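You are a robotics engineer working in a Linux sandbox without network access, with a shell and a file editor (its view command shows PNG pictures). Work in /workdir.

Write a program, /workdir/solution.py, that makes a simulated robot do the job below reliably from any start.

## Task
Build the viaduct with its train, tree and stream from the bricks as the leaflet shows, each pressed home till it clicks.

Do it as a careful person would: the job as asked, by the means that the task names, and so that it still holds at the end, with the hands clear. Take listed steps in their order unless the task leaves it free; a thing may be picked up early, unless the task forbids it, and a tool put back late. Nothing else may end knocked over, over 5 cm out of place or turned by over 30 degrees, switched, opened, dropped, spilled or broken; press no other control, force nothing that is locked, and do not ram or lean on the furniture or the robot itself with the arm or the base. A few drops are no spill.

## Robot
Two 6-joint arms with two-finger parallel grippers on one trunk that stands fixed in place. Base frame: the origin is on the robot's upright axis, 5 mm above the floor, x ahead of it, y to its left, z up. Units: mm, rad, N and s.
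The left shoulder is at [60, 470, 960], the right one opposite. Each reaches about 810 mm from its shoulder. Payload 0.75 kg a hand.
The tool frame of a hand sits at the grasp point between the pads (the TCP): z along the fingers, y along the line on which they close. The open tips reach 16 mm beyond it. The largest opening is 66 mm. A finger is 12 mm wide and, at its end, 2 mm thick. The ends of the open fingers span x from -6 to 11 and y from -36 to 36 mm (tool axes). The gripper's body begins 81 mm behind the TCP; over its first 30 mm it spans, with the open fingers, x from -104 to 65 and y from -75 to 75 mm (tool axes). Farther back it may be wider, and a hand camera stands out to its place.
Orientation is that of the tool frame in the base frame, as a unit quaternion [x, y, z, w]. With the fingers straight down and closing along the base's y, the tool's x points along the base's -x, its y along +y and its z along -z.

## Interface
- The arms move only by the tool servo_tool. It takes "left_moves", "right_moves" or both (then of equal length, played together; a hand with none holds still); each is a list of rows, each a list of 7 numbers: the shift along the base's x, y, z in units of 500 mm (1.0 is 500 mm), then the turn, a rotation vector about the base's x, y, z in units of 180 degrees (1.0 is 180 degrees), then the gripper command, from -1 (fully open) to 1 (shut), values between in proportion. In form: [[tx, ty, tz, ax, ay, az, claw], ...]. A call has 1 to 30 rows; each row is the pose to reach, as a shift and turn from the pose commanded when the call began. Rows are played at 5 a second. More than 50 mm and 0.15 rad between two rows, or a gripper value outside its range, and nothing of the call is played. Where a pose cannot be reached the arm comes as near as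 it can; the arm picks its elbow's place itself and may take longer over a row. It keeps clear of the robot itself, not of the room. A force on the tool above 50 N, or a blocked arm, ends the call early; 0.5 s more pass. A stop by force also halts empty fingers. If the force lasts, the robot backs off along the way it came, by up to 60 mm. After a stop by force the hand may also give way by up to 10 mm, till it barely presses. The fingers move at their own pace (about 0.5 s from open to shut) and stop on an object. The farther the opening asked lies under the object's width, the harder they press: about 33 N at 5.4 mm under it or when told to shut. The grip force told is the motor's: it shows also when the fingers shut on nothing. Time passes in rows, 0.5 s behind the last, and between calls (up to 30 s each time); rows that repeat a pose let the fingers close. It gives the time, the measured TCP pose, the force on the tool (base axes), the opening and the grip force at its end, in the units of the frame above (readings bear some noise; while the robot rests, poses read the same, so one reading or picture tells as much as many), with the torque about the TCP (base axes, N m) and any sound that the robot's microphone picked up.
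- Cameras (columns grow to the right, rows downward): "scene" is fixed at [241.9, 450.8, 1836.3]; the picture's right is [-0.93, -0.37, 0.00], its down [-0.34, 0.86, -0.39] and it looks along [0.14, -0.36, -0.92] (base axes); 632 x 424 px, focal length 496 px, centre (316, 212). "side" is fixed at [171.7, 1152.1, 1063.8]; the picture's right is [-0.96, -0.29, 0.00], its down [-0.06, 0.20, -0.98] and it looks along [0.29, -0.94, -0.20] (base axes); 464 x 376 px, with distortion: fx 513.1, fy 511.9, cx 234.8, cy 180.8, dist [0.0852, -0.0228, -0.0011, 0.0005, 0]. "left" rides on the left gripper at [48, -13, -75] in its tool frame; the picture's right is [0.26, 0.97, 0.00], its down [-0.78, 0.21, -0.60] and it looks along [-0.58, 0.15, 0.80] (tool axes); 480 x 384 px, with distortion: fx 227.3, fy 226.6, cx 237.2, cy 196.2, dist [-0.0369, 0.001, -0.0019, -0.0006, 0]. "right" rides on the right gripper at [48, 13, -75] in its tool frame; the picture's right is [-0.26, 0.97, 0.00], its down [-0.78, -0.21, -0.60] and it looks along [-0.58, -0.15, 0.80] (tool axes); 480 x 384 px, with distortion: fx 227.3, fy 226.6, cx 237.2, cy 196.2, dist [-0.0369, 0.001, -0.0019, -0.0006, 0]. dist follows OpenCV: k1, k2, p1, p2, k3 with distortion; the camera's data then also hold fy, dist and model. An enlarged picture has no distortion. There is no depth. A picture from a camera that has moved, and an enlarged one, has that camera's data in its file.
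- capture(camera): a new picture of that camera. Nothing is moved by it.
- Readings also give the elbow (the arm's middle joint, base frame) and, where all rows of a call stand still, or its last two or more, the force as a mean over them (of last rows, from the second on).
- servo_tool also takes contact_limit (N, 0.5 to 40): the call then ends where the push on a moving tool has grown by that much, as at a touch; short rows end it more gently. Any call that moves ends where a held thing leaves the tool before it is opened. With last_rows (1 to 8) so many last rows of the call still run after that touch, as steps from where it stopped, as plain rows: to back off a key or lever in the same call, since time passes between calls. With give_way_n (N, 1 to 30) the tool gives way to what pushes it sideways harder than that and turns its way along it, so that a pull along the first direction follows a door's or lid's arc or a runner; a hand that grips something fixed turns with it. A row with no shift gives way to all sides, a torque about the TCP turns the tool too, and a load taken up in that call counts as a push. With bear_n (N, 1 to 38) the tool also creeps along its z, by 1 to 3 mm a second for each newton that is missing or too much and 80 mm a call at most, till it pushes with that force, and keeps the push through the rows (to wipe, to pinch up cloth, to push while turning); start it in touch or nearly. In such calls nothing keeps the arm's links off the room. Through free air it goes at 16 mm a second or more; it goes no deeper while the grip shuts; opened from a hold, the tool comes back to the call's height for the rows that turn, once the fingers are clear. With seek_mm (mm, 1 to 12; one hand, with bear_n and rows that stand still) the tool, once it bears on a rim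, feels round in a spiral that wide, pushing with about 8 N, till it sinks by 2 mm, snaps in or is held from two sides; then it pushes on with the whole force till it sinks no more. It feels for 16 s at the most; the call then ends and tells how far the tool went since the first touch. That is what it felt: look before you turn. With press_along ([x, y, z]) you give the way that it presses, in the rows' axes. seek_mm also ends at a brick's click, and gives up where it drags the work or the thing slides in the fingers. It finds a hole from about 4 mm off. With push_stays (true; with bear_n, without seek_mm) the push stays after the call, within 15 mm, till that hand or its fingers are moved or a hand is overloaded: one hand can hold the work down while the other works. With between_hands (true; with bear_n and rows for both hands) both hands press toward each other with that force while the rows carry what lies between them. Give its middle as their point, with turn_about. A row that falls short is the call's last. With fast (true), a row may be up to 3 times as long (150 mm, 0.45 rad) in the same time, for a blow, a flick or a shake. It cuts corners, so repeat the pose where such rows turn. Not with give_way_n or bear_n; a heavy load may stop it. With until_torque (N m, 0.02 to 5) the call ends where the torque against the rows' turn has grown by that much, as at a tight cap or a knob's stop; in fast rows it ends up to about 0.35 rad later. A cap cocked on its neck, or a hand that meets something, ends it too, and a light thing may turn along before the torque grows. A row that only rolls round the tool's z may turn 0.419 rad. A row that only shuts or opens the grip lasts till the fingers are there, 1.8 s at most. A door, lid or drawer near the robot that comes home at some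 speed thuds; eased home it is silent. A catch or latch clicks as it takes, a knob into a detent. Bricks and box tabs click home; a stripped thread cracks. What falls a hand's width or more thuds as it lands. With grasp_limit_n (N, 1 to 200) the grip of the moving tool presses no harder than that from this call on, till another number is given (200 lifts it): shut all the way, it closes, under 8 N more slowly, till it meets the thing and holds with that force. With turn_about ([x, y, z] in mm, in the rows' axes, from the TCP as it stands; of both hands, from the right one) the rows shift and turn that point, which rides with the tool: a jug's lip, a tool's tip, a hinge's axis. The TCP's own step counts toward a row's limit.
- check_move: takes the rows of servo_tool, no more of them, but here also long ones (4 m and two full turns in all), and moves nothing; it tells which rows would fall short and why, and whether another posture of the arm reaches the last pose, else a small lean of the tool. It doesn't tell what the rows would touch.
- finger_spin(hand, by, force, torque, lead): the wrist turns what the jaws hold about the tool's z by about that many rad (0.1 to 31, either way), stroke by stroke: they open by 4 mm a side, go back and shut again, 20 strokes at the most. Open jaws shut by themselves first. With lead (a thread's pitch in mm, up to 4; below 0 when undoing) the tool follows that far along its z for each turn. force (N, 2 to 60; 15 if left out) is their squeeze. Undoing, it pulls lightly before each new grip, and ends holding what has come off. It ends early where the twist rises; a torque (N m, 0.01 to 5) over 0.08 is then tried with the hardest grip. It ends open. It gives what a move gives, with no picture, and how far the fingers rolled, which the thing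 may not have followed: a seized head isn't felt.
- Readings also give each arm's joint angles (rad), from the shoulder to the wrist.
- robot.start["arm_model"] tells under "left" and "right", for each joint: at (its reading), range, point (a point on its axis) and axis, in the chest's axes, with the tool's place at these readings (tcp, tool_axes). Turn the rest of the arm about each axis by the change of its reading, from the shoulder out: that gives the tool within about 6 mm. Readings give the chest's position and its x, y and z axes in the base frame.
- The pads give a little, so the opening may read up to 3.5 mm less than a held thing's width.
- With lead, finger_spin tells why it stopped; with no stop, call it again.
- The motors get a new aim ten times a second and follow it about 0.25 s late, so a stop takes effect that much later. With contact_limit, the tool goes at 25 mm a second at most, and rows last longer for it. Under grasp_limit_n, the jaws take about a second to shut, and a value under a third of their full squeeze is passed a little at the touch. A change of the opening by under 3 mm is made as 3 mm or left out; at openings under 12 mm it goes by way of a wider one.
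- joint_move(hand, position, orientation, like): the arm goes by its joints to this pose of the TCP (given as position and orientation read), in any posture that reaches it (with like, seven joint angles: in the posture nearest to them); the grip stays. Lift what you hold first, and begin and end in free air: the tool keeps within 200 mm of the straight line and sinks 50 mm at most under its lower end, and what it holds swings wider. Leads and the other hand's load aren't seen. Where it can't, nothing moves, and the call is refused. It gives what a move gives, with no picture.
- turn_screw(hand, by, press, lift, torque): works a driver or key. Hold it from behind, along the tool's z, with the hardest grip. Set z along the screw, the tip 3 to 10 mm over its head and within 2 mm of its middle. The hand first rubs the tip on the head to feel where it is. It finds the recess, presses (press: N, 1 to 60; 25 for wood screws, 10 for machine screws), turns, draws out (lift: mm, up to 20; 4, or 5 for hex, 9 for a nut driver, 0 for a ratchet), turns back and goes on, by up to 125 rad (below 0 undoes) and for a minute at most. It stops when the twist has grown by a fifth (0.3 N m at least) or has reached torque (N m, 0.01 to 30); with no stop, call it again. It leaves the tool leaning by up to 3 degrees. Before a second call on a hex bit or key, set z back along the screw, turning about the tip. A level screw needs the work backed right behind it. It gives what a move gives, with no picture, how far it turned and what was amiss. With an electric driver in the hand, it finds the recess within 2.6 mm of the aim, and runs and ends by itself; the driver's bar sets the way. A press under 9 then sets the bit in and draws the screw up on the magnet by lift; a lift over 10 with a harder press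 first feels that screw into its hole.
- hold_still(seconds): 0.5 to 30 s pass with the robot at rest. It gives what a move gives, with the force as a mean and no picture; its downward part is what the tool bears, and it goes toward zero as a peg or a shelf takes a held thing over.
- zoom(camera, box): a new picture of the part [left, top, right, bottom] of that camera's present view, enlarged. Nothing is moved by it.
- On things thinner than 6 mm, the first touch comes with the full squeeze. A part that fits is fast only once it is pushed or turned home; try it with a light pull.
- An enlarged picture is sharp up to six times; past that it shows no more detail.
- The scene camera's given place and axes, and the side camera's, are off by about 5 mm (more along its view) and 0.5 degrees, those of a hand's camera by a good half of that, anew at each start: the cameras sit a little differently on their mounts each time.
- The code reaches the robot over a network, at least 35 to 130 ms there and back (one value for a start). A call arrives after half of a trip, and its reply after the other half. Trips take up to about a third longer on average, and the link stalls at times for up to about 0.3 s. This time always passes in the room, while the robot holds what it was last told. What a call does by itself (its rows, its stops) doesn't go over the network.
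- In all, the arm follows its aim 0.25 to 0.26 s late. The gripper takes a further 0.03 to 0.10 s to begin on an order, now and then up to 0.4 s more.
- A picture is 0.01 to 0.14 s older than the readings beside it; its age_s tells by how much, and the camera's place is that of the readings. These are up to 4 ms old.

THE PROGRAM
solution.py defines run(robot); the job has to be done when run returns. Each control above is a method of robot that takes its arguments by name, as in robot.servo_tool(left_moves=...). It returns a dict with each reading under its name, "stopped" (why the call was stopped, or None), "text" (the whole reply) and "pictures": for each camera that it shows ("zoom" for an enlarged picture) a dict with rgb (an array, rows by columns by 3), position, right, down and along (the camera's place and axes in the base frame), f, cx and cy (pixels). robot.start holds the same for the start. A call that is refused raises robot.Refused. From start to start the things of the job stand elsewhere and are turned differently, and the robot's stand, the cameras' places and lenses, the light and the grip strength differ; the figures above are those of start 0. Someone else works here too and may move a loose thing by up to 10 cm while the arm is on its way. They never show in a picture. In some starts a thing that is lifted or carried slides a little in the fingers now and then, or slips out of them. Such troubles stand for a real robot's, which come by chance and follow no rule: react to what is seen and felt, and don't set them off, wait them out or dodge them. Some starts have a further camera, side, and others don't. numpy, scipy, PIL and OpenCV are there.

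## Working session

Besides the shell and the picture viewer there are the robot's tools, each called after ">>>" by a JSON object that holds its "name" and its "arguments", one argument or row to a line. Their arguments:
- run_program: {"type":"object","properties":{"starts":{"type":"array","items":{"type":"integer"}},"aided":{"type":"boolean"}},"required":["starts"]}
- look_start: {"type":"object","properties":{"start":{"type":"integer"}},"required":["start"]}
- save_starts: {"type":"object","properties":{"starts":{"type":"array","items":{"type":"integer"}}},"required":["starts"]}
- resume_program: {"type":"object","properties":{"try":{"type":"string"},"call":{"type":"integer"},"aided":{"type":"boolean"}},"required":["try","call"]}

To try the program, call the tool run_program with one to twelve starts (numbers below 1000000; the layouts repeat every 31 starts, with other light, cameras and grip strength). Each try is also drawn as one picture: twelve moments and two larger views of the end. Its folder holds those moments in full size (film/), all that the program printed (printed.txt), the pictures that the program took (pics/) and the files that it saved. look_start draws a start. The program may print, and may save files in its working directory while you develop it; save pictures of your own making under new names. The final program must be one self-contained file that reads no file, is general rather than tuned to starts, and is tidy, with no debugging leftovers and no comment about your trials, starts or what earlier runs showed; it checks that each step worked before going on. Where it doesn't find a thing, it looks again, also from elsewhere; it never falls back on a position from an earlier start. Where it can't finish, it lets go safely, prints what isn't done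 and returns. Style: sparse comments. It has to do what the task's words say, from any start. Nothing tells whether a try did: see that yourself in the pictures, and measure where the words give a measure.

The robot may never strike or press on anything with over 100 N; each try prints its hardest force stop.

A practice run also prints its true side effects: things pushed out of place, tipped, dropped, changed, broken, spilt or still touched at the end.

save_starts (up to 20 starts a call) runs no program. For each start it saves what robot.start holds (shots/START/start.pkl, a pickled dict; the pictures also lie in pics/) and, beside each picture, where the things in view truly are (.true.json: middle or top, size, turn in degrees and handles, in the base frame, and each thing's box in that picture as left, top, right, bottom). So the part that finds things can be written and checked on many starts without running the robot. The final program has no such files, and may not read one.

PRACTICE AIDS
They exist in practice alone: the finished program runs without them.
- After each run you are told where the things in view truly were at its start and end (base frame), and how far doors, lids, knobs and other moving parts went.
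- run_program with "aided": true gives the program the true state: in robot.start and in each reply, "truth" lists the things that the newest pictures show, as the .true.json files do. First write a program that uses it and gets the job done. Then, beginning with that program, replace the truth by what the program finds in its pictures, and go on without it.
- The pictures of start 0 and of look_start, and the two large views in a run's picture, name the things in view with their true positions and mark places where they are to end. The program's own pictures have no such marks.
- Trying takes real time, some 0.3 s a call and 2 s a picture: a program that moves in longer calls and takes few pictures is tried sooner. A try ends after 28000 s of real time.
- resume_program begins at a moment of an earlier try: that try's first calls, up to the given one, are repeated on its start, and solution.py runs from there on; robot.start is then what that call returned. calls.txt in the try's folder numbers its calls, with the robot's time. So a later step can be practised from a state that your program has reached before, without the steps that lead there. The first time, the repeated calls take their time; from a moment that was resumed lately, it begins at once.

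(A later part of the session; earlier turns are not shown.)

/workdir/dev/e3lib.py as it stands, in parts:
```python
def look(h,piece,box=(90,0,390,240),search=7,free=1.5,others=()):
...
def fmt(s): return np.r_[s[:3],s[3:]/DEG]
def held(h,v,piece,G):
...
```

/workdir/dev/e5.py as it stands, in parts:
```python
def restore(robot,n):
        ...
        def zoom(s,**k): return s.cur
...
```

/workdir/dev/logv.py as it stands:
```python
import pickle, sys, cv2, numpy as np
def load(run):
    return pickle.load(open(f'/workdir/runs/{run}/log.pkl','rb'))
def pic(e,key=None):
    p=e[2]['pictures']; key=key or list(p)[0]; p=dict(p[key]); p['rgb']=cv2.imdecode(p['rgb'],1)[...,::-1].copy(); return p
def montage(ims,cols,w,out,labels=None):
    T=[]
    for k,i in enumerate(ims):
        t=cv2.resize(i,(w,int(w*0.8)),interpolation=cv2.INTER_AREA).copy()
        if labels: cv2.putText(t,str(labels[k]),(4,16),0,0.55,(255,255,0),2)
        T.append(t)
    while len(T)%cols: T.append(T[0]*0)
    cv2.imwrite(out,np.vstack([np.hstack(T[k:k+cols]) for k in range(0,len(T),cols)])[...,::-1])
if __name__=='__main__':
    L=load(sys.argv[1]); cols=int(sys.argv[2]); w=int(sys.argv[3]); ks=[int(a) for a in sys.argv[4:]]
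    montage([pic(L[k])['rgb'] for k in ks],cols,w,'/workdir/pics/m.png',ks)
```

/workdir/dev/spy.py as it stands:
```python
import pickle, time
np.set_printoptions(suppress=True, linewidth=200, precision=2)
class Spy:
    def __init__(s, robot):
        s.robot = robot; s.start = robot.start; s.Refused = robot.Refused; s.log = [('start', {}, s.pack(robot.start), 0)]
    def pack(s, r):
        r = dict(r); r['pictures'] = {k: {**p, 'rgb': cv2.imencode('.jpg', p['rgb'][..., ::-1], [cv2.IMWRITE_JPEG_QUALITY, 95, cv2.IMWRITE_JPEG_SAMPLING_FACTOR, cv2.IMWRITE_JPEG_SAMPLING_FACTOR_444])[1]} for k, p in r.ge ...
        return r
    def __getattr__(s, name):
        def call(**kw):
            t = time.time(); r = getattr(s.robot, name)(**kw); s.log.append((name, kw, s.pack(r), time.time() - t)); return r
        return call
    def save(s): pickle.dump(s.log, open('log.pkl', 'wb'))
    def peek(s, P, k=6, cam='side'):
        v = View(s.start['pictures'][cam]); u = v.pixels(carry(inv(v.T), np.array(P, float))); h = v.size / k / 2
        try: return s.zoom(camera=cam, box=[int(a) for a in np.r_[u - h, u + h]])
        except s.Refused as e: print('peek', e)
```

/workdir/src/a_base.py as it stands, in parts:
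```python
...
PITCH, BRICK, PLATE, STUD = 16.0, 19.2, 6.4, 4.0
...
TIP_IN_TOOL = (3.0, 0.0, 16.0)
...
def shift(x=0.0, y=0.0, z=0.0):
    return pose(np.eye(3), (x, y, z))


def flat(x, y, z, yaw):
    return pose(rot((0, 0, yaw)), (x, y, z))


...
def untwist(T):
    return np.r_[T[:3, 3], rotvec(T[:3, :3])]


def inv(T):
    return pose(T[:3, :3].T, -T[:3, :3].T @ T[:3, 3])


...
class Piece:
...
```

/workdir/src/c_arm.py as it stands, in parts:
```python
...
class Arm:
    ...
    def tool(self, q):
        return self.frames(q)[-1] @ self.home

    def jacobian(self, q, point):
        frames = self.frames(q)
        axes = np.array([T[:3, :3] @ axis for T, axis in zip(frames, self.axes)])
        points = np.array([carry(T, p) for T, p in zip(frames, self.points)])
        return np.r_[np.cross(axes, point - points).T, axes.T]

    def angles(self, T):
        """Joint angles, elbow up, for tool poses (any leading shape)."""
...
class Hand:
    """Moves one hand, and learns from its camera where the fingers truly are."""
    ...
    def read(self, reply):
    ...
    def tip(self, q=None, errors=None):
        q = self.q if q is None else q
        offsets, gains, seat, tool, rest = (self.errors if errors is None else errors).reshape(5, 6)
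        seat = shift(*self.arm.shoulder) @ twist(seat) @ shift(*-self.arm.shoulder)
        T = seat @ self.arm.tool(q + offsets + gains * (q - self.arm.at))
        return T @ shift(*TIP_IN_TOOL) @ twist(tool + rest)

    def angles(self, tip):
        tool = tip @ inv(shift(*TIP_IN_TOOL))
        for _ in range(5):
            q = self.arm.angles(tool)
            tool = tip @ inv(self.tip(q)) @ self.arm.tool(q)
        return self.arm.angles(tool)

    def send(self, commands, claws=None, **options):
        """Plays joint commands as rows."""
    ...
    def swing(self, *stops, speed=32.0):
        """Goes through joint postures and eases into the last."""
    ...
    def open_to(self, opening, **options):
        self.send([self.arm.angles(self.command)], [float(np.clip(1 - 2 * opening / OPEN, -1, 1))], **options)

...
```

```bash
cd /workdir && python3 -c "
import pickle,numpy as np
np.set_printoptions(suppress=True,precision=1,linewidth=200,floatmode='fixed')
R=pickle.load(open('runs/009_start3/rec.pkl','rb'))
p=R[0]
f=lambda a:' '.join('%5.1f'%x for x in a)
for r in R:
    print('%-4s'%r[0],f((r[1]-r[2])*1e3),'|',' '.join('%3.0f'%x for x in (r[2]-p[2])*1e3),'|',f(np.array(r[4])-p[4])); p=r
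"
```

```text
A     -0.6  -2.7  -2.1   0.6  -0.1  -1.3 |   0   0   0   0   0   0 |   0.0   0.0   0.0
A     -0.6  -2.7  -2.1   0.6  -0.1  -1.3 |   0   0   0   0   0   0 |   0.0   0.0   0.0
A     -0.6  -2.7  -2.1   0.6  -0.1  -1.3 |   0   0   0   0   0   0 |   0.0   0.0   0.0
B+     1.4  -4.7  -1.1   2.6  -2.1   0.7 |   0   0   1   0   0   0 |  -0.5   0.4  -0.5
B+     2.4  -6.7   0.9   4.6  -4.1   0.7 |   1   0   0   0   0   2 |  -0.7  -0.7   0.1
B+     2.4  -8.7   0.9   6.6  -6.1   1.7 |   2   0   2   0   0   1 |  -0.9  -0.5  -0.2
B+     2.4 -10.7   0.9   8.6  -7.1   1.7 |   2   0   2   0  -1   2 |  -0.7  -0.5  -0.5
B+    -0.6 -12.7  -4.1   8.6  -2.1  -0.3 |   5   0   7   2  -7   4 |  -2.6  -1.0  -2.1
B+     1.4 -14.7  -5.1   0.6  -2.1   0.7 |   0   0   3  10  -2   1 |  -1.3  -1.1  -0.9
B+     3.4 -16.7  -3.1   2.6  -4.1  -1.3 |   0   0   0   0   0   4 |  -0.3  -0.2  -0.1
B+     0.4 -18.7  -1.1   4.6  -6.1  -2.3 |   5   0   0   0   0   3 |  -1.3  -1.1   0.2
B+     0.4 -20.7  -1.1   6.6  -3.1  -2.3 |   2   0   2   0  -5   2 |  -0.4  -0.6  -0.6
B+     2.4 -22.7  -4.1   1.6   0.9  -0.3 |   0   0   5   7  -6   0 |  -1.5  -0.6  -1.6
B+     4.4 -24.7  -2.1   3.6  -1.1   1.7 |   0   0   0   0   0   0 |   0.0   0.0   0.0
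B+     2.4 -26.7  -0.1   5.6  -3.1   1.7 |   4   0   0   0   0   2 |  -1.6  -1.5  -0.1
B+     1.4 -28.7   1.9   7.6  -5.1   1.7 |   3   0   0   0   0   2 |  -0.7  -0.5   0.1
B+     1.4 -26.7  -8.1   4.6   2.9   3.7 |   2  -4  12   5 -10   0 |  -2.2  -0.8  -1.1
B+     0.4 -28.7  -6.1   6.6   0.9   2.7 |   3   0   0   0   0   3 |  -1.0  -1.2   0.3
B+     0.4 -25.7  -8.1   4.6   3.9  -2.3 |   2  -5   4   4  -5   7 |  -1.2  -0.5   0.5
B+    -1.6 -27.7  -8.1   6.6   1.9  -4.3 |   4   0   2   0   0   4 |  -1.1  -1.0   0.1
B+    -2.6 -27.7  -6.1   8.6  -0.1  -5.3 |   3  -2   0   0   0   3 |  -1.1  -0.8   0.5
B+    -0.6 -26.7  -7.1   7.6   1.9  -3.3 |   0  -3   3   3  -4   0 |  -1.0  -0.4   0.7
B+    -0.6 -28.7  -5.1   9.6  -0.1  -1.3 |   2   0   0   0   0   0 |  -0.7  -0.8  -0.1
B+.5  -0.1 -29.2  -4.6  10.1  -0.6  -0.8 |   0   0   0   0   0   0 |   0.0  -0.1   0.0
B+.5   0.4 -29.7  -4.1  10.6  -1.1  -0.3 |   0   0   0   0   0   0 |   0.0   0.0   0.0
B+.5  -2.1 -28.2  -3.6   9.1   0.4  -1.8 |   3  -2   0   2  -2   2 |  -0.5  -0.9   0.2
B+.5  -1.6 -28.7  -5.1   7.6   0.9  -1.3 |   0   0   2   2  -1   0 |  -0.1  -0.3   0.2
B+.5  -1.1 -29.2  -4.6   8.1   0.4  -0.8 |   0   0   0   0   0   0 |   0.0   0.0   0.0
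B+.5  -0.6 -29.7  -4.1   8.6  -0.1  -0.3 |   0   0   0   0   0   0 |   0.0   0.0   0.0
B+.5  -0.1 -30.2  -3.6   9.1  -0.6   0.2 |   0   0   0   0   0   0 |   0.0   0.0   0.0
B+.5   0.4 -29.7  -3.1   6.6   0.9   0.7 |   0  -1   0   3  -2   0 |  -0.3  -0.8   0.5
B+.5   0.9 -30.2  -5.6   7.1   4.4   1.2 |   0   0   3   0  -4   0 |  -0.4  -0.2  -0.6
B+.5   1.4 -30.7  -5.1   7.6   3.9   1.7 |   0   0   0   0   0   0 |  -0.1   0.0   0.0
B+.5   1.9 -31.2  -4.6   8.1   3.4   2.2 |   0   0   0   0   0   0 |   0.0   0.0   0.0
B+.5   2.4 -31.7  -4.1   1.6   2.9   2.7 |   0   0   0   7   0   0 |  -0.9  -0.9   0.0
B-     0.4 -29.7  -6.1  -0.4   4.9   2.7 |   0   0   0   0   0  -2 |   0.0   0.0   0.0
B-    -0.6 -27.7  -8.1  -2.4   6.9   3.7 |  -1   0   0   0   0  -3 |   0.3   0.8   0.3
B-     1.4 -25.7 -10.1  -4.4   6.9   3.7 |  -4   0   0   0   2  -2 |   1.1   1.4  -0.1
B-    -0.6 -23.7 -12.1  -1.4   3.9  -1.3 |   0   0   0  -5   5   3 |   0.0   1.4  -0.1
B-    -2.6 -21.7 -14.1  -3.4   5.9  -2.3 |   0   0   0   0   0  -1 |   0.0   0.1   0.0
B-    -1.6 -19.7 -16.1  -5.4   7.9  -2.3 |  -3   0   0   0   0  -2 |   0.9   0.7  -0.1
B-    -1.6 -17.7 -15.1  -2.4   3.9  -0.3 |  -2   0  -3  -5   6  -4 |   1.4   1.6   0.7
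B-    -3.6 -15.7 -17.1  -2.4   5.9  -2.3 |   0   0   0  -2   0   0 |   0.3   0.1   0.3
B-    -0.6 -13.7 -19.1  -4.4   7.9  -3.3 |  -5   0   0   0   0  -1 |   1.2   1.4   0.1
B-    -2.6 -11.7 -21.1   0.6   9.9  -1.3 |   0   0   0  -7   0  -4 |   1.1   0.8   0.2
B-    -2.6  -9.7 -21.1  -1.4  11.9  -0.3 |  -2   0  -2   0   0  -3 |   0.8   0.3  -0.1
B-    -2.6  -7.7 -16.1  -0.4   5.9  -0.3 |  -2   0  -7  -3   8  -2 |   1.5   0.3   1.8
B-    -2.6  -5.7 -15.1  -2.4   5.9  -2.3 |  -2   0  -3   0   2   0 |   1.3   0.1   0.8
B-    -1.6  -3.7 -17.1  -4.4   7.9  -0.3 |  -3   0   0   0   0  -4 |   1.3   1.2   0.1
B-    -1.6  -2.7 -19.1  -6.4   9.9  -1.3 |  -2   1   0   0   0  -1 |   0.4   0.7  -0.3
B-    -0.6  -5.7 -14.1  -6.4   2.9   0.7 |  -3   5  -7  -2   9  -4 |   1.3   1.2  -0.4
B-    -0.6  -3.7 -16.1  -6.4   4.9  -1.3 |  -2   0   0  -2   0   0 |   0.9   0.8   0.0
B-     1.4  -1.7 -18.1  -6.4   6.9  -0.3 |  -4   0   0  -2   0  -3 |   1.3   1.4   0.2
B-     0.4   0.3 -20.1  -7.4   8.9  -0.3 |  -1   0   0  -1   0  -2 |   0.5   0.8  -0.3
B-     0.4  -3.7 -15.1  -7.4   0.9   6.7 |  -2   6  -7  -2  10  -9 |   0.6   0.3  -0.6
B-     2.4  -4.7 -15.1  -5.4   2.9   4.7 |  -4   3  -2  -4   0   0 |   2.0   1.1  -0.8
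B-     0.4  -2.7 -17.1  -6.4   4.9   2.7 |   0   0   0  -1   0   0 |   0.2   0.4  -0.4
B-    -1.6  -4.7 -15.1  -4.4   6.9   0.7 |   0   4  -4  -4   0   0 |   1.0   0.4  -0.6
B-    -0.6  -2.7 -17.1  -6.4   8.9   1.7 |  -3   0   0   0   0  -3 |   1.1   1.1  -0.2
C-    -2.6  -6.7 -11.1  -2.4   1.9  -4.3 |  -4  10 -12 -10  13   0 |   2.8   1.7  -1.2
C-    -3.6  -9.7  -7.1   0.6  -4.1  -1.3 |  -5   9 -10  -9  12  -9 |   2.9   2.7  -0.2
C-    -0.6  -3.7 -13.1  -3.4   1.9   1.7 |  -9   0   0  -2   0  -9 |   3.6   3.4  -0.6
C-    -1.6  -4.7 -14.1  -1.4   0.9  -2.3 |  -5   7  -5  -8   7  -2 |   2.0   3.3  -2.0
C-    -0.6  -1.7 -20.1  -5.4   6.9   1.7 |  -7   3   0  -2   0 -10 |   2.3   2.3  -0.7
C-    -1.6  -8.7 -10.1  -0.4   0.9  -0.3 |  -5  13 -16 -11  12  -4 |   3.9   2.0  -1.4
C-     2.4  -3.7 -16.1  -5.4   6.9   1.7 | -10   1   0  -1   0  -8 |   3.5   3.4  -0.5
C-    -1.6  -6.7 -13.1  -4.4   2.9  -4.3 |  -2   9  -9  -7  10   0 |   1.3   2.1  -1.2
D      0.4 -26.7 -13.1  -2.4   2.9   6.7 |  -2   0   0  -2   0 -11 |   0.7   0.6   0.0
D      0.4  -6.7 -11.1  -0.4  -1.1  -0.3 |   0   0  -2  -2   4   7 |   0.4   0.3   0.5
D      0.4 -24.7 -11.1  -0.4  -1.1  -0.3 |   0  -2   0   0   0   0 |   0.0   0.1   0.2
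D      0.4  -6.7 -10.1  -0.4  -1.1  -0.3 |   0   2  -1   0   0   0 |   0.3  -0.1  -0.4
D      0.4 -26.7  -6.1  -0.4  -4.1  -0.3 |   0   0  -4   0   3   0 |   0.1  -0.1   0.8
D      2.4  -6.7  -8.1  -2.4  -1.1   2.7 |  -2   0   2   2  -3  -3 |   0.5  -0.3  -0.1
D      2.4 -26.7  -6.1  -0.4  -3.1   2.7 |   0   0  -2  -2   2   0 |   0.1   0.1   0.1
D      2.4  -6.7  -8.1  -0.4  -3.1   2.7 |   0   0   2   0   0   0 |   0.1   0.2  -0.1
E      3.4 -32.7   5.9   2.6 -10.1   0.7 |  39 -14  26  37 -33  42 | -17.1 -16.9  -1.7
E      0.4  -3.7 -17.1  -7.4   7.9   4.7 | -37  11 -17 -30  22 -44 |  15.2  16.2   0.6
E      3.4 -32.7   3.9   4.6 -10.1   0.7 |  37 -11  19  28 -22  44 | -15.0 -15.8  -0.8
E      0.4  -4.7 -13.1  -5.4   2.9   4.7 | -37  12 -23 -30  27 -44 |  15.5  16.1   1.7
E      2.4 -30.7   0.9   0.6  -4.1   0.7 |  38 -14  26  34 -33  44 | -16.4 -16.7  -1.4
E      0.4  -3.7 -17.1  -5.4   3.9   4.7 | -38  13 -22 -34  32 -44 |  15.2  16.5   0.5
E      2.4 -29.7   0.9   2.6  -8.1  -2.3 |  38 -14  22  32 -28  47 | -15.7 -16.3   0.0
E      0.4  -3.7 -15.1  -7.4   5.9   4.7 | -38  14 -24 -30  26 -47 |  16.1  15.6   0.5
F     -1.6 -36.7   7.9   2.6  -8.1   0.7 |  42  -7  17  30 -26  44 | -15.9 -18.0  -1.7
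F      0.4  -6.7 -10.1  -4.4  -1.1  -6.3 | -42  10 -22 -33  33 -33 |  16.7  18.5   1.6
F     -1.6 -34.7   5.9   4.6  -4.1   2.7 |  42 -12  24  31 -37  31 | -16.3 -18.1  -1.7
F      3.4  -4.7 -11.1  -7.4   2.9   0.7 | -45  10 -23 -28  33 -38 |  17.0  19.0   2.0
F      0.4 -34.7   7.9   0.6 -11.1   4.7 |  43 -10  21  32 -26  36 | -17.3 -18.7  -1.0
F     -1.6  -4.7 -11.1  -2.4   5.9  -6.3 | -38  10 -21 -37  23 -29 |  16.6  17.0   1.0
F     -3.6 -34.7   5.9   4.6  -8.1   0.7 |  42 -10  23  33 -26  33 | -17.7 -17.8  -1.4
F     -1.6  -4.7 -15.1  -4.4   5.9  -4.3 | -42  10 -19 -31  26 -35 |  16.9  18.4   0.9
G0    -4.6 -36.7   7.9   3.6  -7.1  -0.3 |  63 -28  37  52 -47  56 | -25.8 -27.3   1.4
G      1.4 -24.7  -4.1  -1.4  -2.1   1.7 |  -6 -12  12   5  -5  -2 |  -0.2   2.1   2.6
G0     2.4  -4.7 -15.1  -4.4   2.9  -2.3 | -61  40 -49 -57  55 -56 |  26.3  26.9  -4.2
G      2.4 -15.7  -8.1   1.6  -1.1   2.7 |   0  11  -7  -6   4  -5 |   1.4   0.2  -3.2
G0    -0.6 -33.7   7.9   3.6 -10.1   6.7 |  63 -42  44  58 -51  56 | -26.6 -28.0   6.6
G      2.4 -24.7  -5.1   0.6  -3.1   3.7 |  -3  -9  13   3  -7   3 |  -0.8   2.2   0.4
G0     3.4   2.3 -24.1  -4.4  10.9  -0.3 | -61  33 -41 -55  46 -56 |  25.9  26.4  -3.2
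G      3.4 -15.7  -6.1  -2.4  -6.1   2.7 |   0  18 -18  -2  17  -3 |   1.8  -0.6  -2.3
G0    -0.6 -28.7   4.9   3.6 -10.1   6.7 |  64 -47  49  54 -56  56 | -27.8 -27.2   6.5
G      1.4 -22.7  -5.1   1.6  -7.1   3.7 |  -2  -6  10   2  -3   3 |  -1.2   1.5  -0.5
G0     5.4   3.3 -20.1  -2.4   5.9   2.7 | -64  34 -45 -56  47 -59 |  28.4  27.2  -2.2
G      2.4 -11.7  -6.1   1.6  -6.1   0.7 |   3  15 -14  -4  12   2 |   0.5  -2.0  -2.8
```

```bash
cd /workdir
cat > dev/e4.py <<'EOF'
def show(r):
    t=r['text'].split('\n')
    print(r['time_s'],r['left_position'],r['left_contact_force'],r['left_gripper_width'],[x for x in t if not x.startswith(('left','right','chest','time_s'))])
def run(robot):
  robot=Spy(robot)
  try:
    t=time.time(); show(robot.start)
    r=robot.servo_tool(left_moves=[[0,0,0,0,0,0,1]]*2,bear_n=20,seek_mm=4); show(r); print(time.time()-t)
    robot.zoom(camera='left',box=[90,0,390,240])
  finally: robot.save()
EOF
cat src/a_base.py src/b_vision.py src/c_arm.py dev/spy.py dev/e4.py > solution.py; sed -n 34,42p runs/008_start3/calls.txt
```

```text
34 28.2 s zoom
35 29.1 s servo_tool
36 29.1 s zoom
37 30.0 s servo_tool
38 30.1 s zoom
39 30.9 s servo_tool
40 31.0 s zoom
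41 31.9 s servo_tool
42 31.9 s zoom
```

>>> {"name": "resume_program", "arguments": {
  "try": "008_start3",
  "call": 39
}}

```text
start 3: the program ran to its end; ended at 44 s after 2 calls; force stops 0; side effects: viaduct is still touched; picture: runs/010_start3/film.png
truly, at the start (base frame, mm): green base plate middle [369.0, 164.0, 750.0], turned -90.0 degrees; beige two-by-two brick middle [483.0, 264.0, 756.0], turned 83.0 degrees; beige two-by-two brick middle [318.0, 3.0, 756.0], turned -42.0 degrees; beige two-by-two brick middle [559.0, -224.0, 756.0], turned 138.0 degrees; grey two-by-two brick middle [503.0, -7.0, 756.0], turned -98.0 degrees; grey two-by-two brick middle [281.0, -201.0, 756.0], turned -154.0 degrees; grey two-by-two brick middle [569.0, 83.0, 756.0], turned -121.0 degrees; beige two-by-six arch brick middle [566.0, -156.0, 756.0], turned 160.0 degrees; beige two-by-six arch brick middle [324.0, -111.0, 756.0], turned 74.0 degrees; dark grey two-by-four building plate middle [497.0, 340.0, 750.0], turned 84.0 degrees; dark grey two-by-four building plate middle [434.0, 349.0, 750.0], turned -102.0 degrees; dark grey two-by-four building plate middle [544.0, 246.0, 750.0], turned -126.0 degrees; black two-by-four brick middle [437.0, -31.0, 756.0], turned -81.0 degrees; yellow two-by-three brick middle [359.0, 345.0, 756.0], turned 157.0 degrees; red two-by-two brick middle [359.0, -251.0, 756.0], turned 58.0 degrees; red two-by-two sloped brick middle [623.0, 321.0, 756.0], turned 77.0 degrees
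truly, at the end (base frame, mm): green base plate middle [381.0, 166.0, 750.0], turned -90.0 degrees; beige two-by-two brick middle [395.0, 167.0, 767.0], turned 91.0 degrees; beige two-by-two brick middle [318.0, 3.0, 756.0], turned -42.0 degrees; beige two-by-two brick middle [559.0, -224.0, 756.0], turned 138.0 degrees; grey two-by-two brick middle [503.0, -7.0, 756.0], turned -98.0 degrees; grey two-by-two brick middle [281.0, -201.0, 756.0], turned -154.0 degrees; grey two-by-two brick middle [569.0, 83.0, 756.0], turned -121.0 degrees; beige two-by-six arch brick middle [566.0, -156.0, 756.0], turned 160.0 degrees; beige two-by-six arch brick middle [324.0, -111.0, 756.0], turned 74.0 degrees; dark grey two-by-four building plate middle [497.0, 340.0, 750.0], turned 84.0 degrees; dark grey two-by-four building plate middle [434.0, 349.0, 750.0], turned -102.0 degrees; dark grey two-by-four building plate middle [544.0, 246.0, 750.0], turned -126.0 degrees; black two-by-four brick middle [437.0, -31.0, 756.0], turned -81.0 degrees; yellow two-by-three brick middle [359.0, 345.0, 756.0], turned 157.0 degrees; red two-by-two brick middle [359.0, -251.0, 756.0], turned 58.0 degrees; red two-by-two sloped brick middle [623.0, 321.0, 756.0], turned 77.0 degrees
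30.9 [384.0, 153.2, 779.6] [-4.4, 3.4, 9.0] 30.3 []
43.9 [393.5, 157.7, 779.4] [-4.8, 4.3, 10.9] 30.3 ['the left tool went since the first touch: [9.3, 4.2, 0.0]']
50.10068345069885
```

```bash
cd /workdir && python3 - <<'EOF'
s=open('/workdir/dev/e5.py').read()
s=s[:s.index('def run(')]+'''
def run(robot):
  robot=Spy(robot); import io,contextlib
  try:
    h,base=restore(robot,29); target=shift(0,16,PLATE)@flat(0,0,0,np.pi)
    p=Piece('beige brick',shift(z=5)@base.T@target); st={'hold':inv(h.tip())@p.T}
    def rel():
        with contextlib.redirect_stdout(io.StringIO()):
            p.T=h.tip()@st['hold']; v,M=look(h,base,others=[p],free=3); st['hold']=held(h,v,p,st['hold'])
        return untwist(inv(M@target)@inv(h.mount)@st['hold'])
    e=rel()
    aim=lambda z:h.angles(shift(z=z)@base.T@target@inv(st['hold']))
    h.swing(aim(30)); start=h.arm.angles(h.command); leads=[]; u=np.array([1,-1,1,1,-1,1.])
    for s in (1,-1):
        h.send([start+s*u*.03*t for t in (-.3,.3,.7,.9,.97,1)]); leads.append(h.arm.angles(h.command)-h.q)
    m=(leads[0]+leads[1])/2; k=np.abs(leads[0]-leads[1])/2; print('m',m*1e3,'k',k*1e3)
    J=h.arm.jacobian(h.q,(h.arm.tool(h.q)@shift(*TIP_IN_TOOL))[:3,3]); Jw=(base.T@target)[:3,:3].T@J[:3]
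    up=np.sign(aim(10)-aim(4))*[0,1,1,0,1,0]; print(up,(aim(10)-aim(4))*1e3)
    h.send([aim(15)+m]); b=np.zeros(6)
    for n in range(22):
        z=8 if n<3 else 3
        qt=aim(z)
        h.send([aim(z+6)+m+b+up*k,aim(z+2.5)+m+b-up*k,qt+m+b-up*k]); dt=robot.log[-1][3]
        e=rel(); err=aim(e[2])-h.q
        print(n,'REL',fmt(e),'err',(err*1e3).round(1),h.force,h.reply.get('heard'),round(dt,1))
        b+=.5*err
        if n>12 and np.abs(e[:2]).max()<.45: break
    c0=h.arm.angles(h.command)
    for F in (2,4,7,10,13,16,20,24):
        h.send([c0-J[2]*F/230e3]); dt=robot.log[-1][3]
        print('press',F,fmt(rel()),h.force,h.reply['stopped'],h.reply.get('heard'),round(dt,1))
        if h.reply.get('heard'): break
    h.send([h.q+m]); print(h.force,robot.log[-1][3],fmt(rel()))
    h.open_to(44); print(h.force,robot.log[-1][3]); 
  finally: robot.save()
'''
open('/workdir/dev/e7.py','w').write(s)
EOF
cat src/a_base.py src/b_vision.py src/c_arm.py dev/spy.py dev/e3lib.py dev/e7.py > solution.py
```

```text
(no output)
```

>>> {"name": "resume_program", "arguments": {
  "try": "006_start3",
  "call": 29
}}

```text
start 3: the program ran to its end; ended at 61 s after 52 calls; force stops 0; side effects: none; picture: runs/011_start3/film.png
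truly, at the start (base frame, mm): green base plate middle [369.0, 164.0, 750.0], turned -90.0 degrees; beige two-by-two brick middle [483.0, 264.0, 756.0], turned 83.0 degrees; beige two-by-two brick middle [318.0, 3.0, 756.0], turned -42.0 degrees; beige two-by-two brick middle [559.0, -224.0, 756.0], turned 138.0 degrees; grey two-by-two brick middle [503.0, -7.0, 756.0], turned -98.0 degrees; grey two-by-two brick middle [281.0, -201.0, 756.0], turned -154.0 degrees; grey two-by-two brick middle [569.0, 83.0, 756.0], turned -121.0 degrees; beige two-by-six arch brick middle [566.0, -156.0, 756.0], turned 160.0 degrees; beige two-by-six arch brick middle [324.0, -111.0, 756.0], turned 74.0 degrees; dark grey two-by-four building plate middle [497.0, 340.0, 750.0], turned 84.0 degrees; dark grey two-by-four building plate middle [434.0, 349.0, 750.0], turned -102.0 degrees; dark grey two-by-four building plate middle [544.0, 246.0, 750.0], turned -126.0 degrees; black two-by-four brick middle [437.0, -31.0, 756.0], turned -81.0 degrees; yellow two-by-three brick middle [359.0, 345.0, 756.0], turned 157.0 degrees; red two-by-two brick middle [359.0, -251.0, 756.0], turned 58.0 degrees; red two-by-two sloped brick middle [623.0, 321.0, 756.0], turned 77.0 degrees
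truly, at the end (base frame, mm): green base plate middle [361.0, 171.0, 750.0], turned -88.0 degrees; beige two-by-two brick middle [377.0, 172.0, 763.0], turned 92.0 degrees; beige two-by-two brick middle [318.0, 3.0, 756.0], turned -42.0 degrees; beige two-by-two brick middle [559.0, -224.0, 756.0], turned 138.0 degrees; grey two-by-two brick middle [503.0, -7.0, 756.0], turned -98.0 degrees; grey two-by-two brick middle [281.0, -201.0, 756.0], turned -154.0 degrees; grey two-by-two brick middle [569.0, 83.0, 756.0], turned -121.0 degrees; beige two-by-six arch brick middle [566.0, -156.0, 756.0], turned 160.0 degrees; beige two-by-six arch brick middle [324.0, -111.0, 756.0], turned 74.0 degrees; dark grey two-by-four building plate middle [497.0, 340.0, 750.0], turned 84.0 degrees; dark grey two-by-four building plate middle [434.0, 349.0, 750.0], turned -102.0 degrees; dark grey two-by-four building plate middle [544.0, 246.0, 750.0], turned -126.0 degrees; black two-by-four brick middle [437.0, -31.0, 756.0], turned -81.0 degrees; yellow two-by-three brick middle [359.0, 345.0, 756.0], turned 157.0 degrees; red two-by-two brick middle [359.0, -251.0, 756.0], turned 58.0 degrees; red two-by-two sloped brick middle [623.0, 321.0, 756.0], turned 77.0 degrees
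0.    0.07]
-1 look base plate 17 res 0.032 [-0.23 -0.28 -0.12  0.    0.04  0.05] moved [-0.12 -0.18 -0.   -0.    0.    0.04]
m [  8.92  -8.82   8.12 -25.72 -26.36  25.73] k [ 2.2  14.27  7.11  5.58  3.19  0.48]
[ 0. -1. -1. -0.  1.  0.] [  0.02 -12.94  -1.28  -0.01  14.2    0.03]
0 REL [ 0.49  1.7   7.69  0.01  0.28 -0.26] err [ -0.3   5.7 -10.8  -3.8   8.3   6.9] [ 2.1 -1.2  2.3] None 1.3
1 REL [ 0.47  0.24  6.53 -0.01  0.06  0.21] err [ 0.5  1.6 -2.9  0.3  2.1 -3.1] [ 0.  -0.1  2.2] None 1.4
2 REL [-0.39 -0.1   6.63 -0.01  0.14  0.16] err [ 0.1  0.   0.1 -1.   1.6 -1.7] [ 0.9 -0.9  2.2] None 1.2
3 REL [-0.1   0.05  3.44  0.09 -0.01 -0.08] err [-0.1 -0.4  1.3  0.  -1.8  1.6] [0.7 0.7 2.8] None 2.3
4 REL [-0.1   0.04  3.5   0.15  0.1  -0.11] err [ 0.9 -0.5  1.3 -2.6 -1.6  4.7] [ 0.1 -1.3  2.8] None 5.7
5 REL [-0.12  0.01  2.98  0.12 -0.01 -0.08] err [ 0.1 -1.2  2.5 -0.4 -3.1  1.9] [1.7 0.  4.7] None 5.8
6 REL [-0.11  0.01  2.71  0.02 -0.05 -0.08] err [-0.6 -0.4  1.1  1.4 -1.2  0.1] [ 2.2 -2.2  5.3] None 6.1
7 REL [-0.12  0.01  2.54  0.12  0.17 -0.06] err [ 1.3 -0.2  0.1 -3.5  0.5  4.9] [ 1.5 -0.6  6.2] None 6.3
8 REL [-0.12  0.    2.27  0.09 -0.01 -0.06] err [ 0.  -0.8  1.9 -0.1 -2.2  1.4] [ 2.2 -1.2  5.3] None 6.0
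9 REL [-0.12  0.03  2.2   0.15 -0.15 -0.05] err [-0.6 -2.2  4.4  1.4 -5.9 -0.4] [ 1.1 -0.9  4.4] None 4.3
10 REL [-0.12  0.03  2.14  0.19 -0.16 -0.08] err [-0.3 -2.4  5.   0.6 -6.7  0.8] [ 0.6 -0.7  2.8] None 3.9
11 REL [-0.16  0.02  1.98 -0.15  0.24 -0.1 ] err [-0.   2.3 -4.5 -0.3  7.1  2.2] [-1.6  0.3  5.4] None 4.9
12 REL [-0.12  0.05  2.1  -0.04  0.09 -0.08] err [-0.3  1.2 -1.3  0.6  1.8  0.9] [ 0.6 -0.6  1.3] None 4.0
13 REL [-0.13  0.05  2.05  0.06 -0.   -0.09] err [-0.4 -0.6  1.7  0.6 -2.3  1.1] [-1.   0.1  1.3] None 2.6
press 2 [-0.15  0.04  1.49 -0.16  0.07 -0.15] [ 1.6 -1.9  6.6] None None 5.9
press 4 [-0.14  0.05  1.18 -0.16  0.11 -0.11] [ 3.5 -2.   8. ] None None 5.5
press 7 [-0.13  0.08  0.88  0.03  0.1  -0.07] [ 2.9 -2.4  8.1] None None 4.9
press 10 [-0.13  0.08  0.13  0.19  0.17 -0.07] [ 3.6 -3.6 11.2] None None 5.8
press 13 [-0.14  0.07 -0.06  0.14  0.23 -0.04] [ 3.1 -2.3 15.5] None None 4.1
press 16 [-0.16  0.09 -0.15  0.19  0.21 -0.08] [ 3.6 -3.5 17.9] None None 5.2
press 20 [-0.15  0.1  -0.15  0.24  0.25 -0.11] [ 2.  -2.3 23. ] None None 4.9
press 24 [-0.16  0.06 -0.19  0.22  0.37 -0.05] [ 2.4 -2.4 27.6] None None 3.9
[ 2.7 -2.7  1.1] 3.4888181686401367 [-0.12  0.09 -0.04  0.2   0.32 -0.1 ]
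[ 3.2 -3.4 -1.3] 1.833448886871338
```

```bash
cd /workdir && python3 -c "
import sys; sys.path.insert(0,'dev')
from logv import *
L=load('011_start3')
for i,e in enumerate(L):
    if 'click' in e[2]['text'] or 'heard' in e[2]: print(i,e[0],e[2]['text'][-200:])
print(len(L)); print(list(L[40][2]), L[41][2]['text'])
"; python3 dev/logv.py 011_start3 3 400 7 9 11 29 37 49
```

```text
53
['stopped', 'text', 'time_s', 'left_position', 'left_orientation', 'left_contact_force', 'left_torque', 'left_gripper_width', 'left_finger_force', 'left_joint angles', 'left_elbow', 'right_position', 'right_orientation', 'right_contact_force', 'right_torque', 'right_gripper_width', 'right_finger_force', 'right_joint angles', 'right_elbow', "left joints allow a turn about the tool's z of", 'chest position', 'chest axes', 'pictures'] 1.53 times; it has an f, cx and cy of its own
```

View /workdir/pics/m.png

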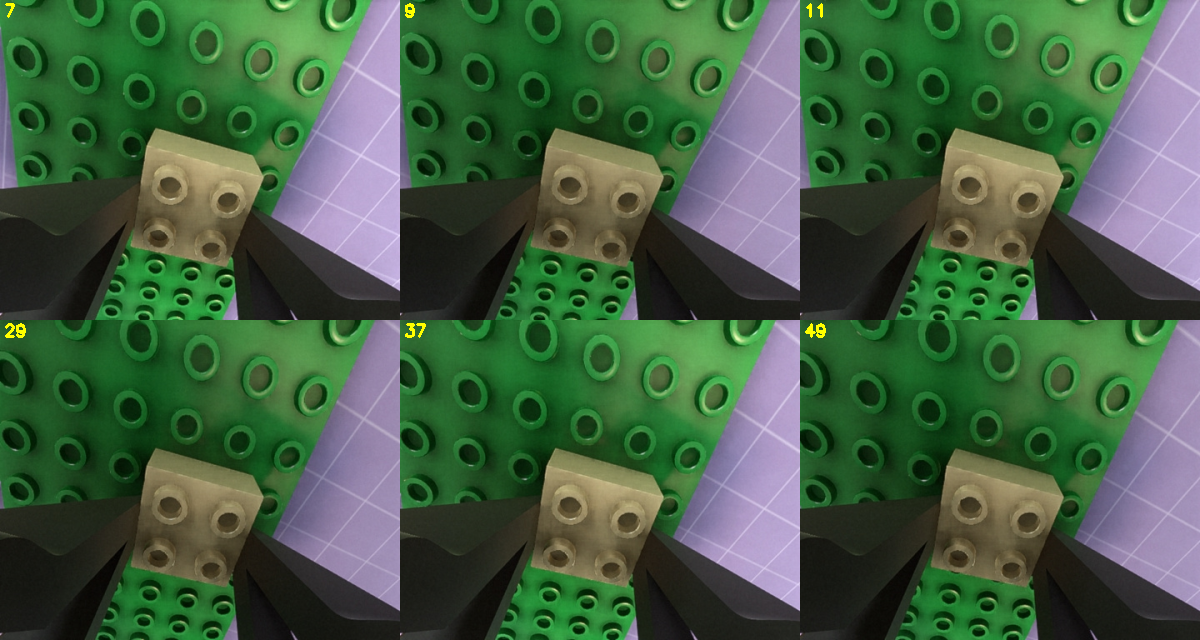

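```bash
cd /workdir && cat > dev/e4.py <<'EOF'
def show(r):
    t=r['text'].split('\n')
    print(r['time_s'],r['left_position'],r['left_contact_force'],r['left_gripper_width'],[x for x in t if not x.startswith(('left','right','chest','time_s'))])
def run(robot):
  robot=Spy(robot)
  try:
    robot.start['pictures']['left']=robot.capture(camera='left')['pictures']['left']
    h=Hand(robot,'left'); h.claw=1; show(robot.start); print(h.arm.tool(h.q)[:3,3])
    c0=h.arm.angles(h.command); J=h.arm.jacobian(h.q,(h.arm.tool(h.q)@shift(*TIP_IN_TOOL))[:3,3])
    h.send([c0-J[2]*F/230e3 for F in (8,16,22)]); show(h.reply); print(robot.log[-1][3])
    h.send([c0-J[2]*F/230e3 for F in (22,)]); show(h.reply); print(robot.log[-1][3])
    h.send([c0-J[2]*F/230e3 for F in (0,)]); show(h.reply); print(robot.log[-1][3])
    h.open_to(44); show(h.reply); print(robot.log[-1][3])
    h.open_to(44); show(h.reply); print(robot.log[-1][3])
  finally: robot.save()
EOF
cat src/a_base.py src/b_vision.py src/c_arm.py dev/spy.py dev/e4.py > solution.py; sed -n 38,42p runs/011_start3/calls.txt
```

```text
38 34.7 s zoom
39 36.0 s servo_tool
40 36.0 s zoom
41 37.3 s servo_tool
42 37.4 s zoom
```

>>> {"name": "resume_program", "arguments": {
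  "try": "011_start3",
  "call": 41
}}

```text
start 3: the program ran to its end; ended at 42 s after 6 calls; force stops 0; side effects: none; picture: runs/012_start3/film.png
truly, at the start (base frame, mm): green base plate middle [369.0, 164.0, 750.0], turned -90.0 degrees; beige two-by-two brick middle [483.0, 264.0, 756.0], turned 83.0 degrees; beige two-by-two brick middle [318.0, 3.0, 756.0], turned -42.0 degrees; beige two-by-two brick middle [559.0, -224.0, 756.0], turned 138.0 degrees; grey two-by-two brick middle [503.0, -7.0, 756.0], turned -98.0 degrees; grey two-by-two brick middle [281.0, -201.0, 756.0], turned -154.0 degrees; grey two-by-two brick middle [569.0, 83.0, 756.0], turned -121.0 degrees; beige two-by-six arch brick middle [566.0, -156.0, 756.0], turned 160.0 degrees; beige two-by-six arch brick middle [324.0, -111.0, 756.0], turned 74.0 degrees; dark grey two-by-four building plate middle [497.0, 340.0, 750.0], turned 84.0 degrees; dark grey two-by-four building plate middle [434.0, 349.0, 750.0], turned -102.0 degrees; dark grey two-by-four building plate middle [544.0, 246.0, 750.0], turned -126.0 degrees; black two-by-four brick middle [437.0, -31.0, 756.0], turned -81.0 degrees; yellow two-by-three brick middle [359.0, 345.0, 756.0], turned 157.0 degrees; red two-by-two brick middle [359.0, -251.0, 756.0], turned 58.0 degrees; red two-by-two sloped brick middle [623.0, 321.0, 756.0], turned 77.0 degrees
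truly, at the end (base frame, mm): green base plate middle [367.0, 165.0, 750.0], turned -90.0 degrees; beige two-by-two brick middle [383.0, 165.0, 763.0], turned 90.0 degrees; beige two-by-two brick middle [318.0, 3.0, 756.0], turned -42.0 degrees; beige two-by-two brick middle [559.0, -224.0, 756.0], turned 138.0 degrees; grey two-by-two brick middle [503.0, -7.0, 756.0], turned -98.0 degrees; grey two-by-two brick middle [281.0, -201.0, 756.0], turned -154.0 degrees; grey two-by-two brick middle [569.0, 83.0, 756.0], turned -121.0 degrees; beige two-by-six arch brick middle [566.0, -156.0, 756.0], turned 160.0 degrees; beige two-by-six arch brick middle [324.0, -111.0, 756.0], turned 74.0 degrees; dark grey two-by-four building plate middle [497.0, 340.0, 750.0], turned 84.0 degrees; dark grey two-by-four building plate middle [434.0, 349.0, 750.0], turned -102.0 degrees; dark grey two-by-four building plate middle [544.0, 246.0, 750.0], turned -126.0 degrees; black two-by-four brick middle [437.0, -31.0, 756.0], turned -81.0 degrees; yellow two-by-three brick middle [359.0, 345.0, 756.0], turned 157.0 degrees; red two-by-two brick middle [359.0, -251.0, 756.0], turned 58.0 degrees; red two-by-two sloped brick middle [623.0, 321.0, 756.0], turned 77.0 degrees
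37.3 [382.4, 155.0, 779.2] [0.5, -0.3, 3.2] 30.3 []
[382.33 155.12 779.42]
38.6 [381.5, 155.9, 775.3] [0.5, -1.9, 23.0] 30.3 ['heard: click']
6.7150492668151855
39.3 [381.5, 155.9, 775.3] [1.6, -1.4, 23.0] 30.3 []
2.802658796310425
40.1 [381.4, 155.9, 775.6] [-1.7, 1.1, 5.2] 30.3 []
3.2515974044799805
40.9 [382.1, 156.2, 775.5] [1.3, -1.5, 0.0] 44.4 []
1.9225916862487793
41.7 [381.6, 155.7, 775.5] [-0.8, 0.9, 0.8] 44.4 []
0.6903314590454102
```

```bash
cd /workdir
python3 - <<'EOF'
import pickle,cv2,numpy as np,json
ims=[]
for n in range(4):
    L=pickle.load(open(f'/workdir/runs/005_start{n}/log.pkl','rb'))
    for e in L:
        if e['tag']=='leaf': ims.append(e['r']['pictures']['zoom']['rgb']); break
print([i.shape for i in ims])
cv2.imwrite('/workdir/pics/m.png',np.vstack([np.hstack(ims[:2]),np.hstack(ims[2:4])])[...,::-1])
t=json.load(open('/workdir/shots/5/pics/000_scene.true.json')); print(type(t)); print(t[0] if isinstance(t,list) else {k:(v if not isinstance(v,list) else v[:1]) for k,v in t.items()})
ims=[cv2.resize(cv2.imread(f'/workdir/shots/{n}/pics/000_scene.png'),(421,283),interpolation=cv2.INTER_AREA) for n in (4,7,9,13,15,18,22,26,29)]
cv2.imwrite('/workdir/pics/m2.png',np.vstack([np.hstack(ims[k:k+3]) for k in (0,3,6)]))
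EOF
```

```text
[(424, 632, 3), (424, 632, 3), (424, 632, 3), (424, 632, 3)]
<class 'dict'>
{'time_s': 0.0, 'things': [{'name': 'green base plate', 'centre': [402.0, 131.0, 757.0], 'size': [224.0, 96.0, 11.0], 'yaw': 85.0, 'tilt': 0, 'foot_top_z': [752.0, 762.0], 'box': [266, 179, 332, 271]}]}
```

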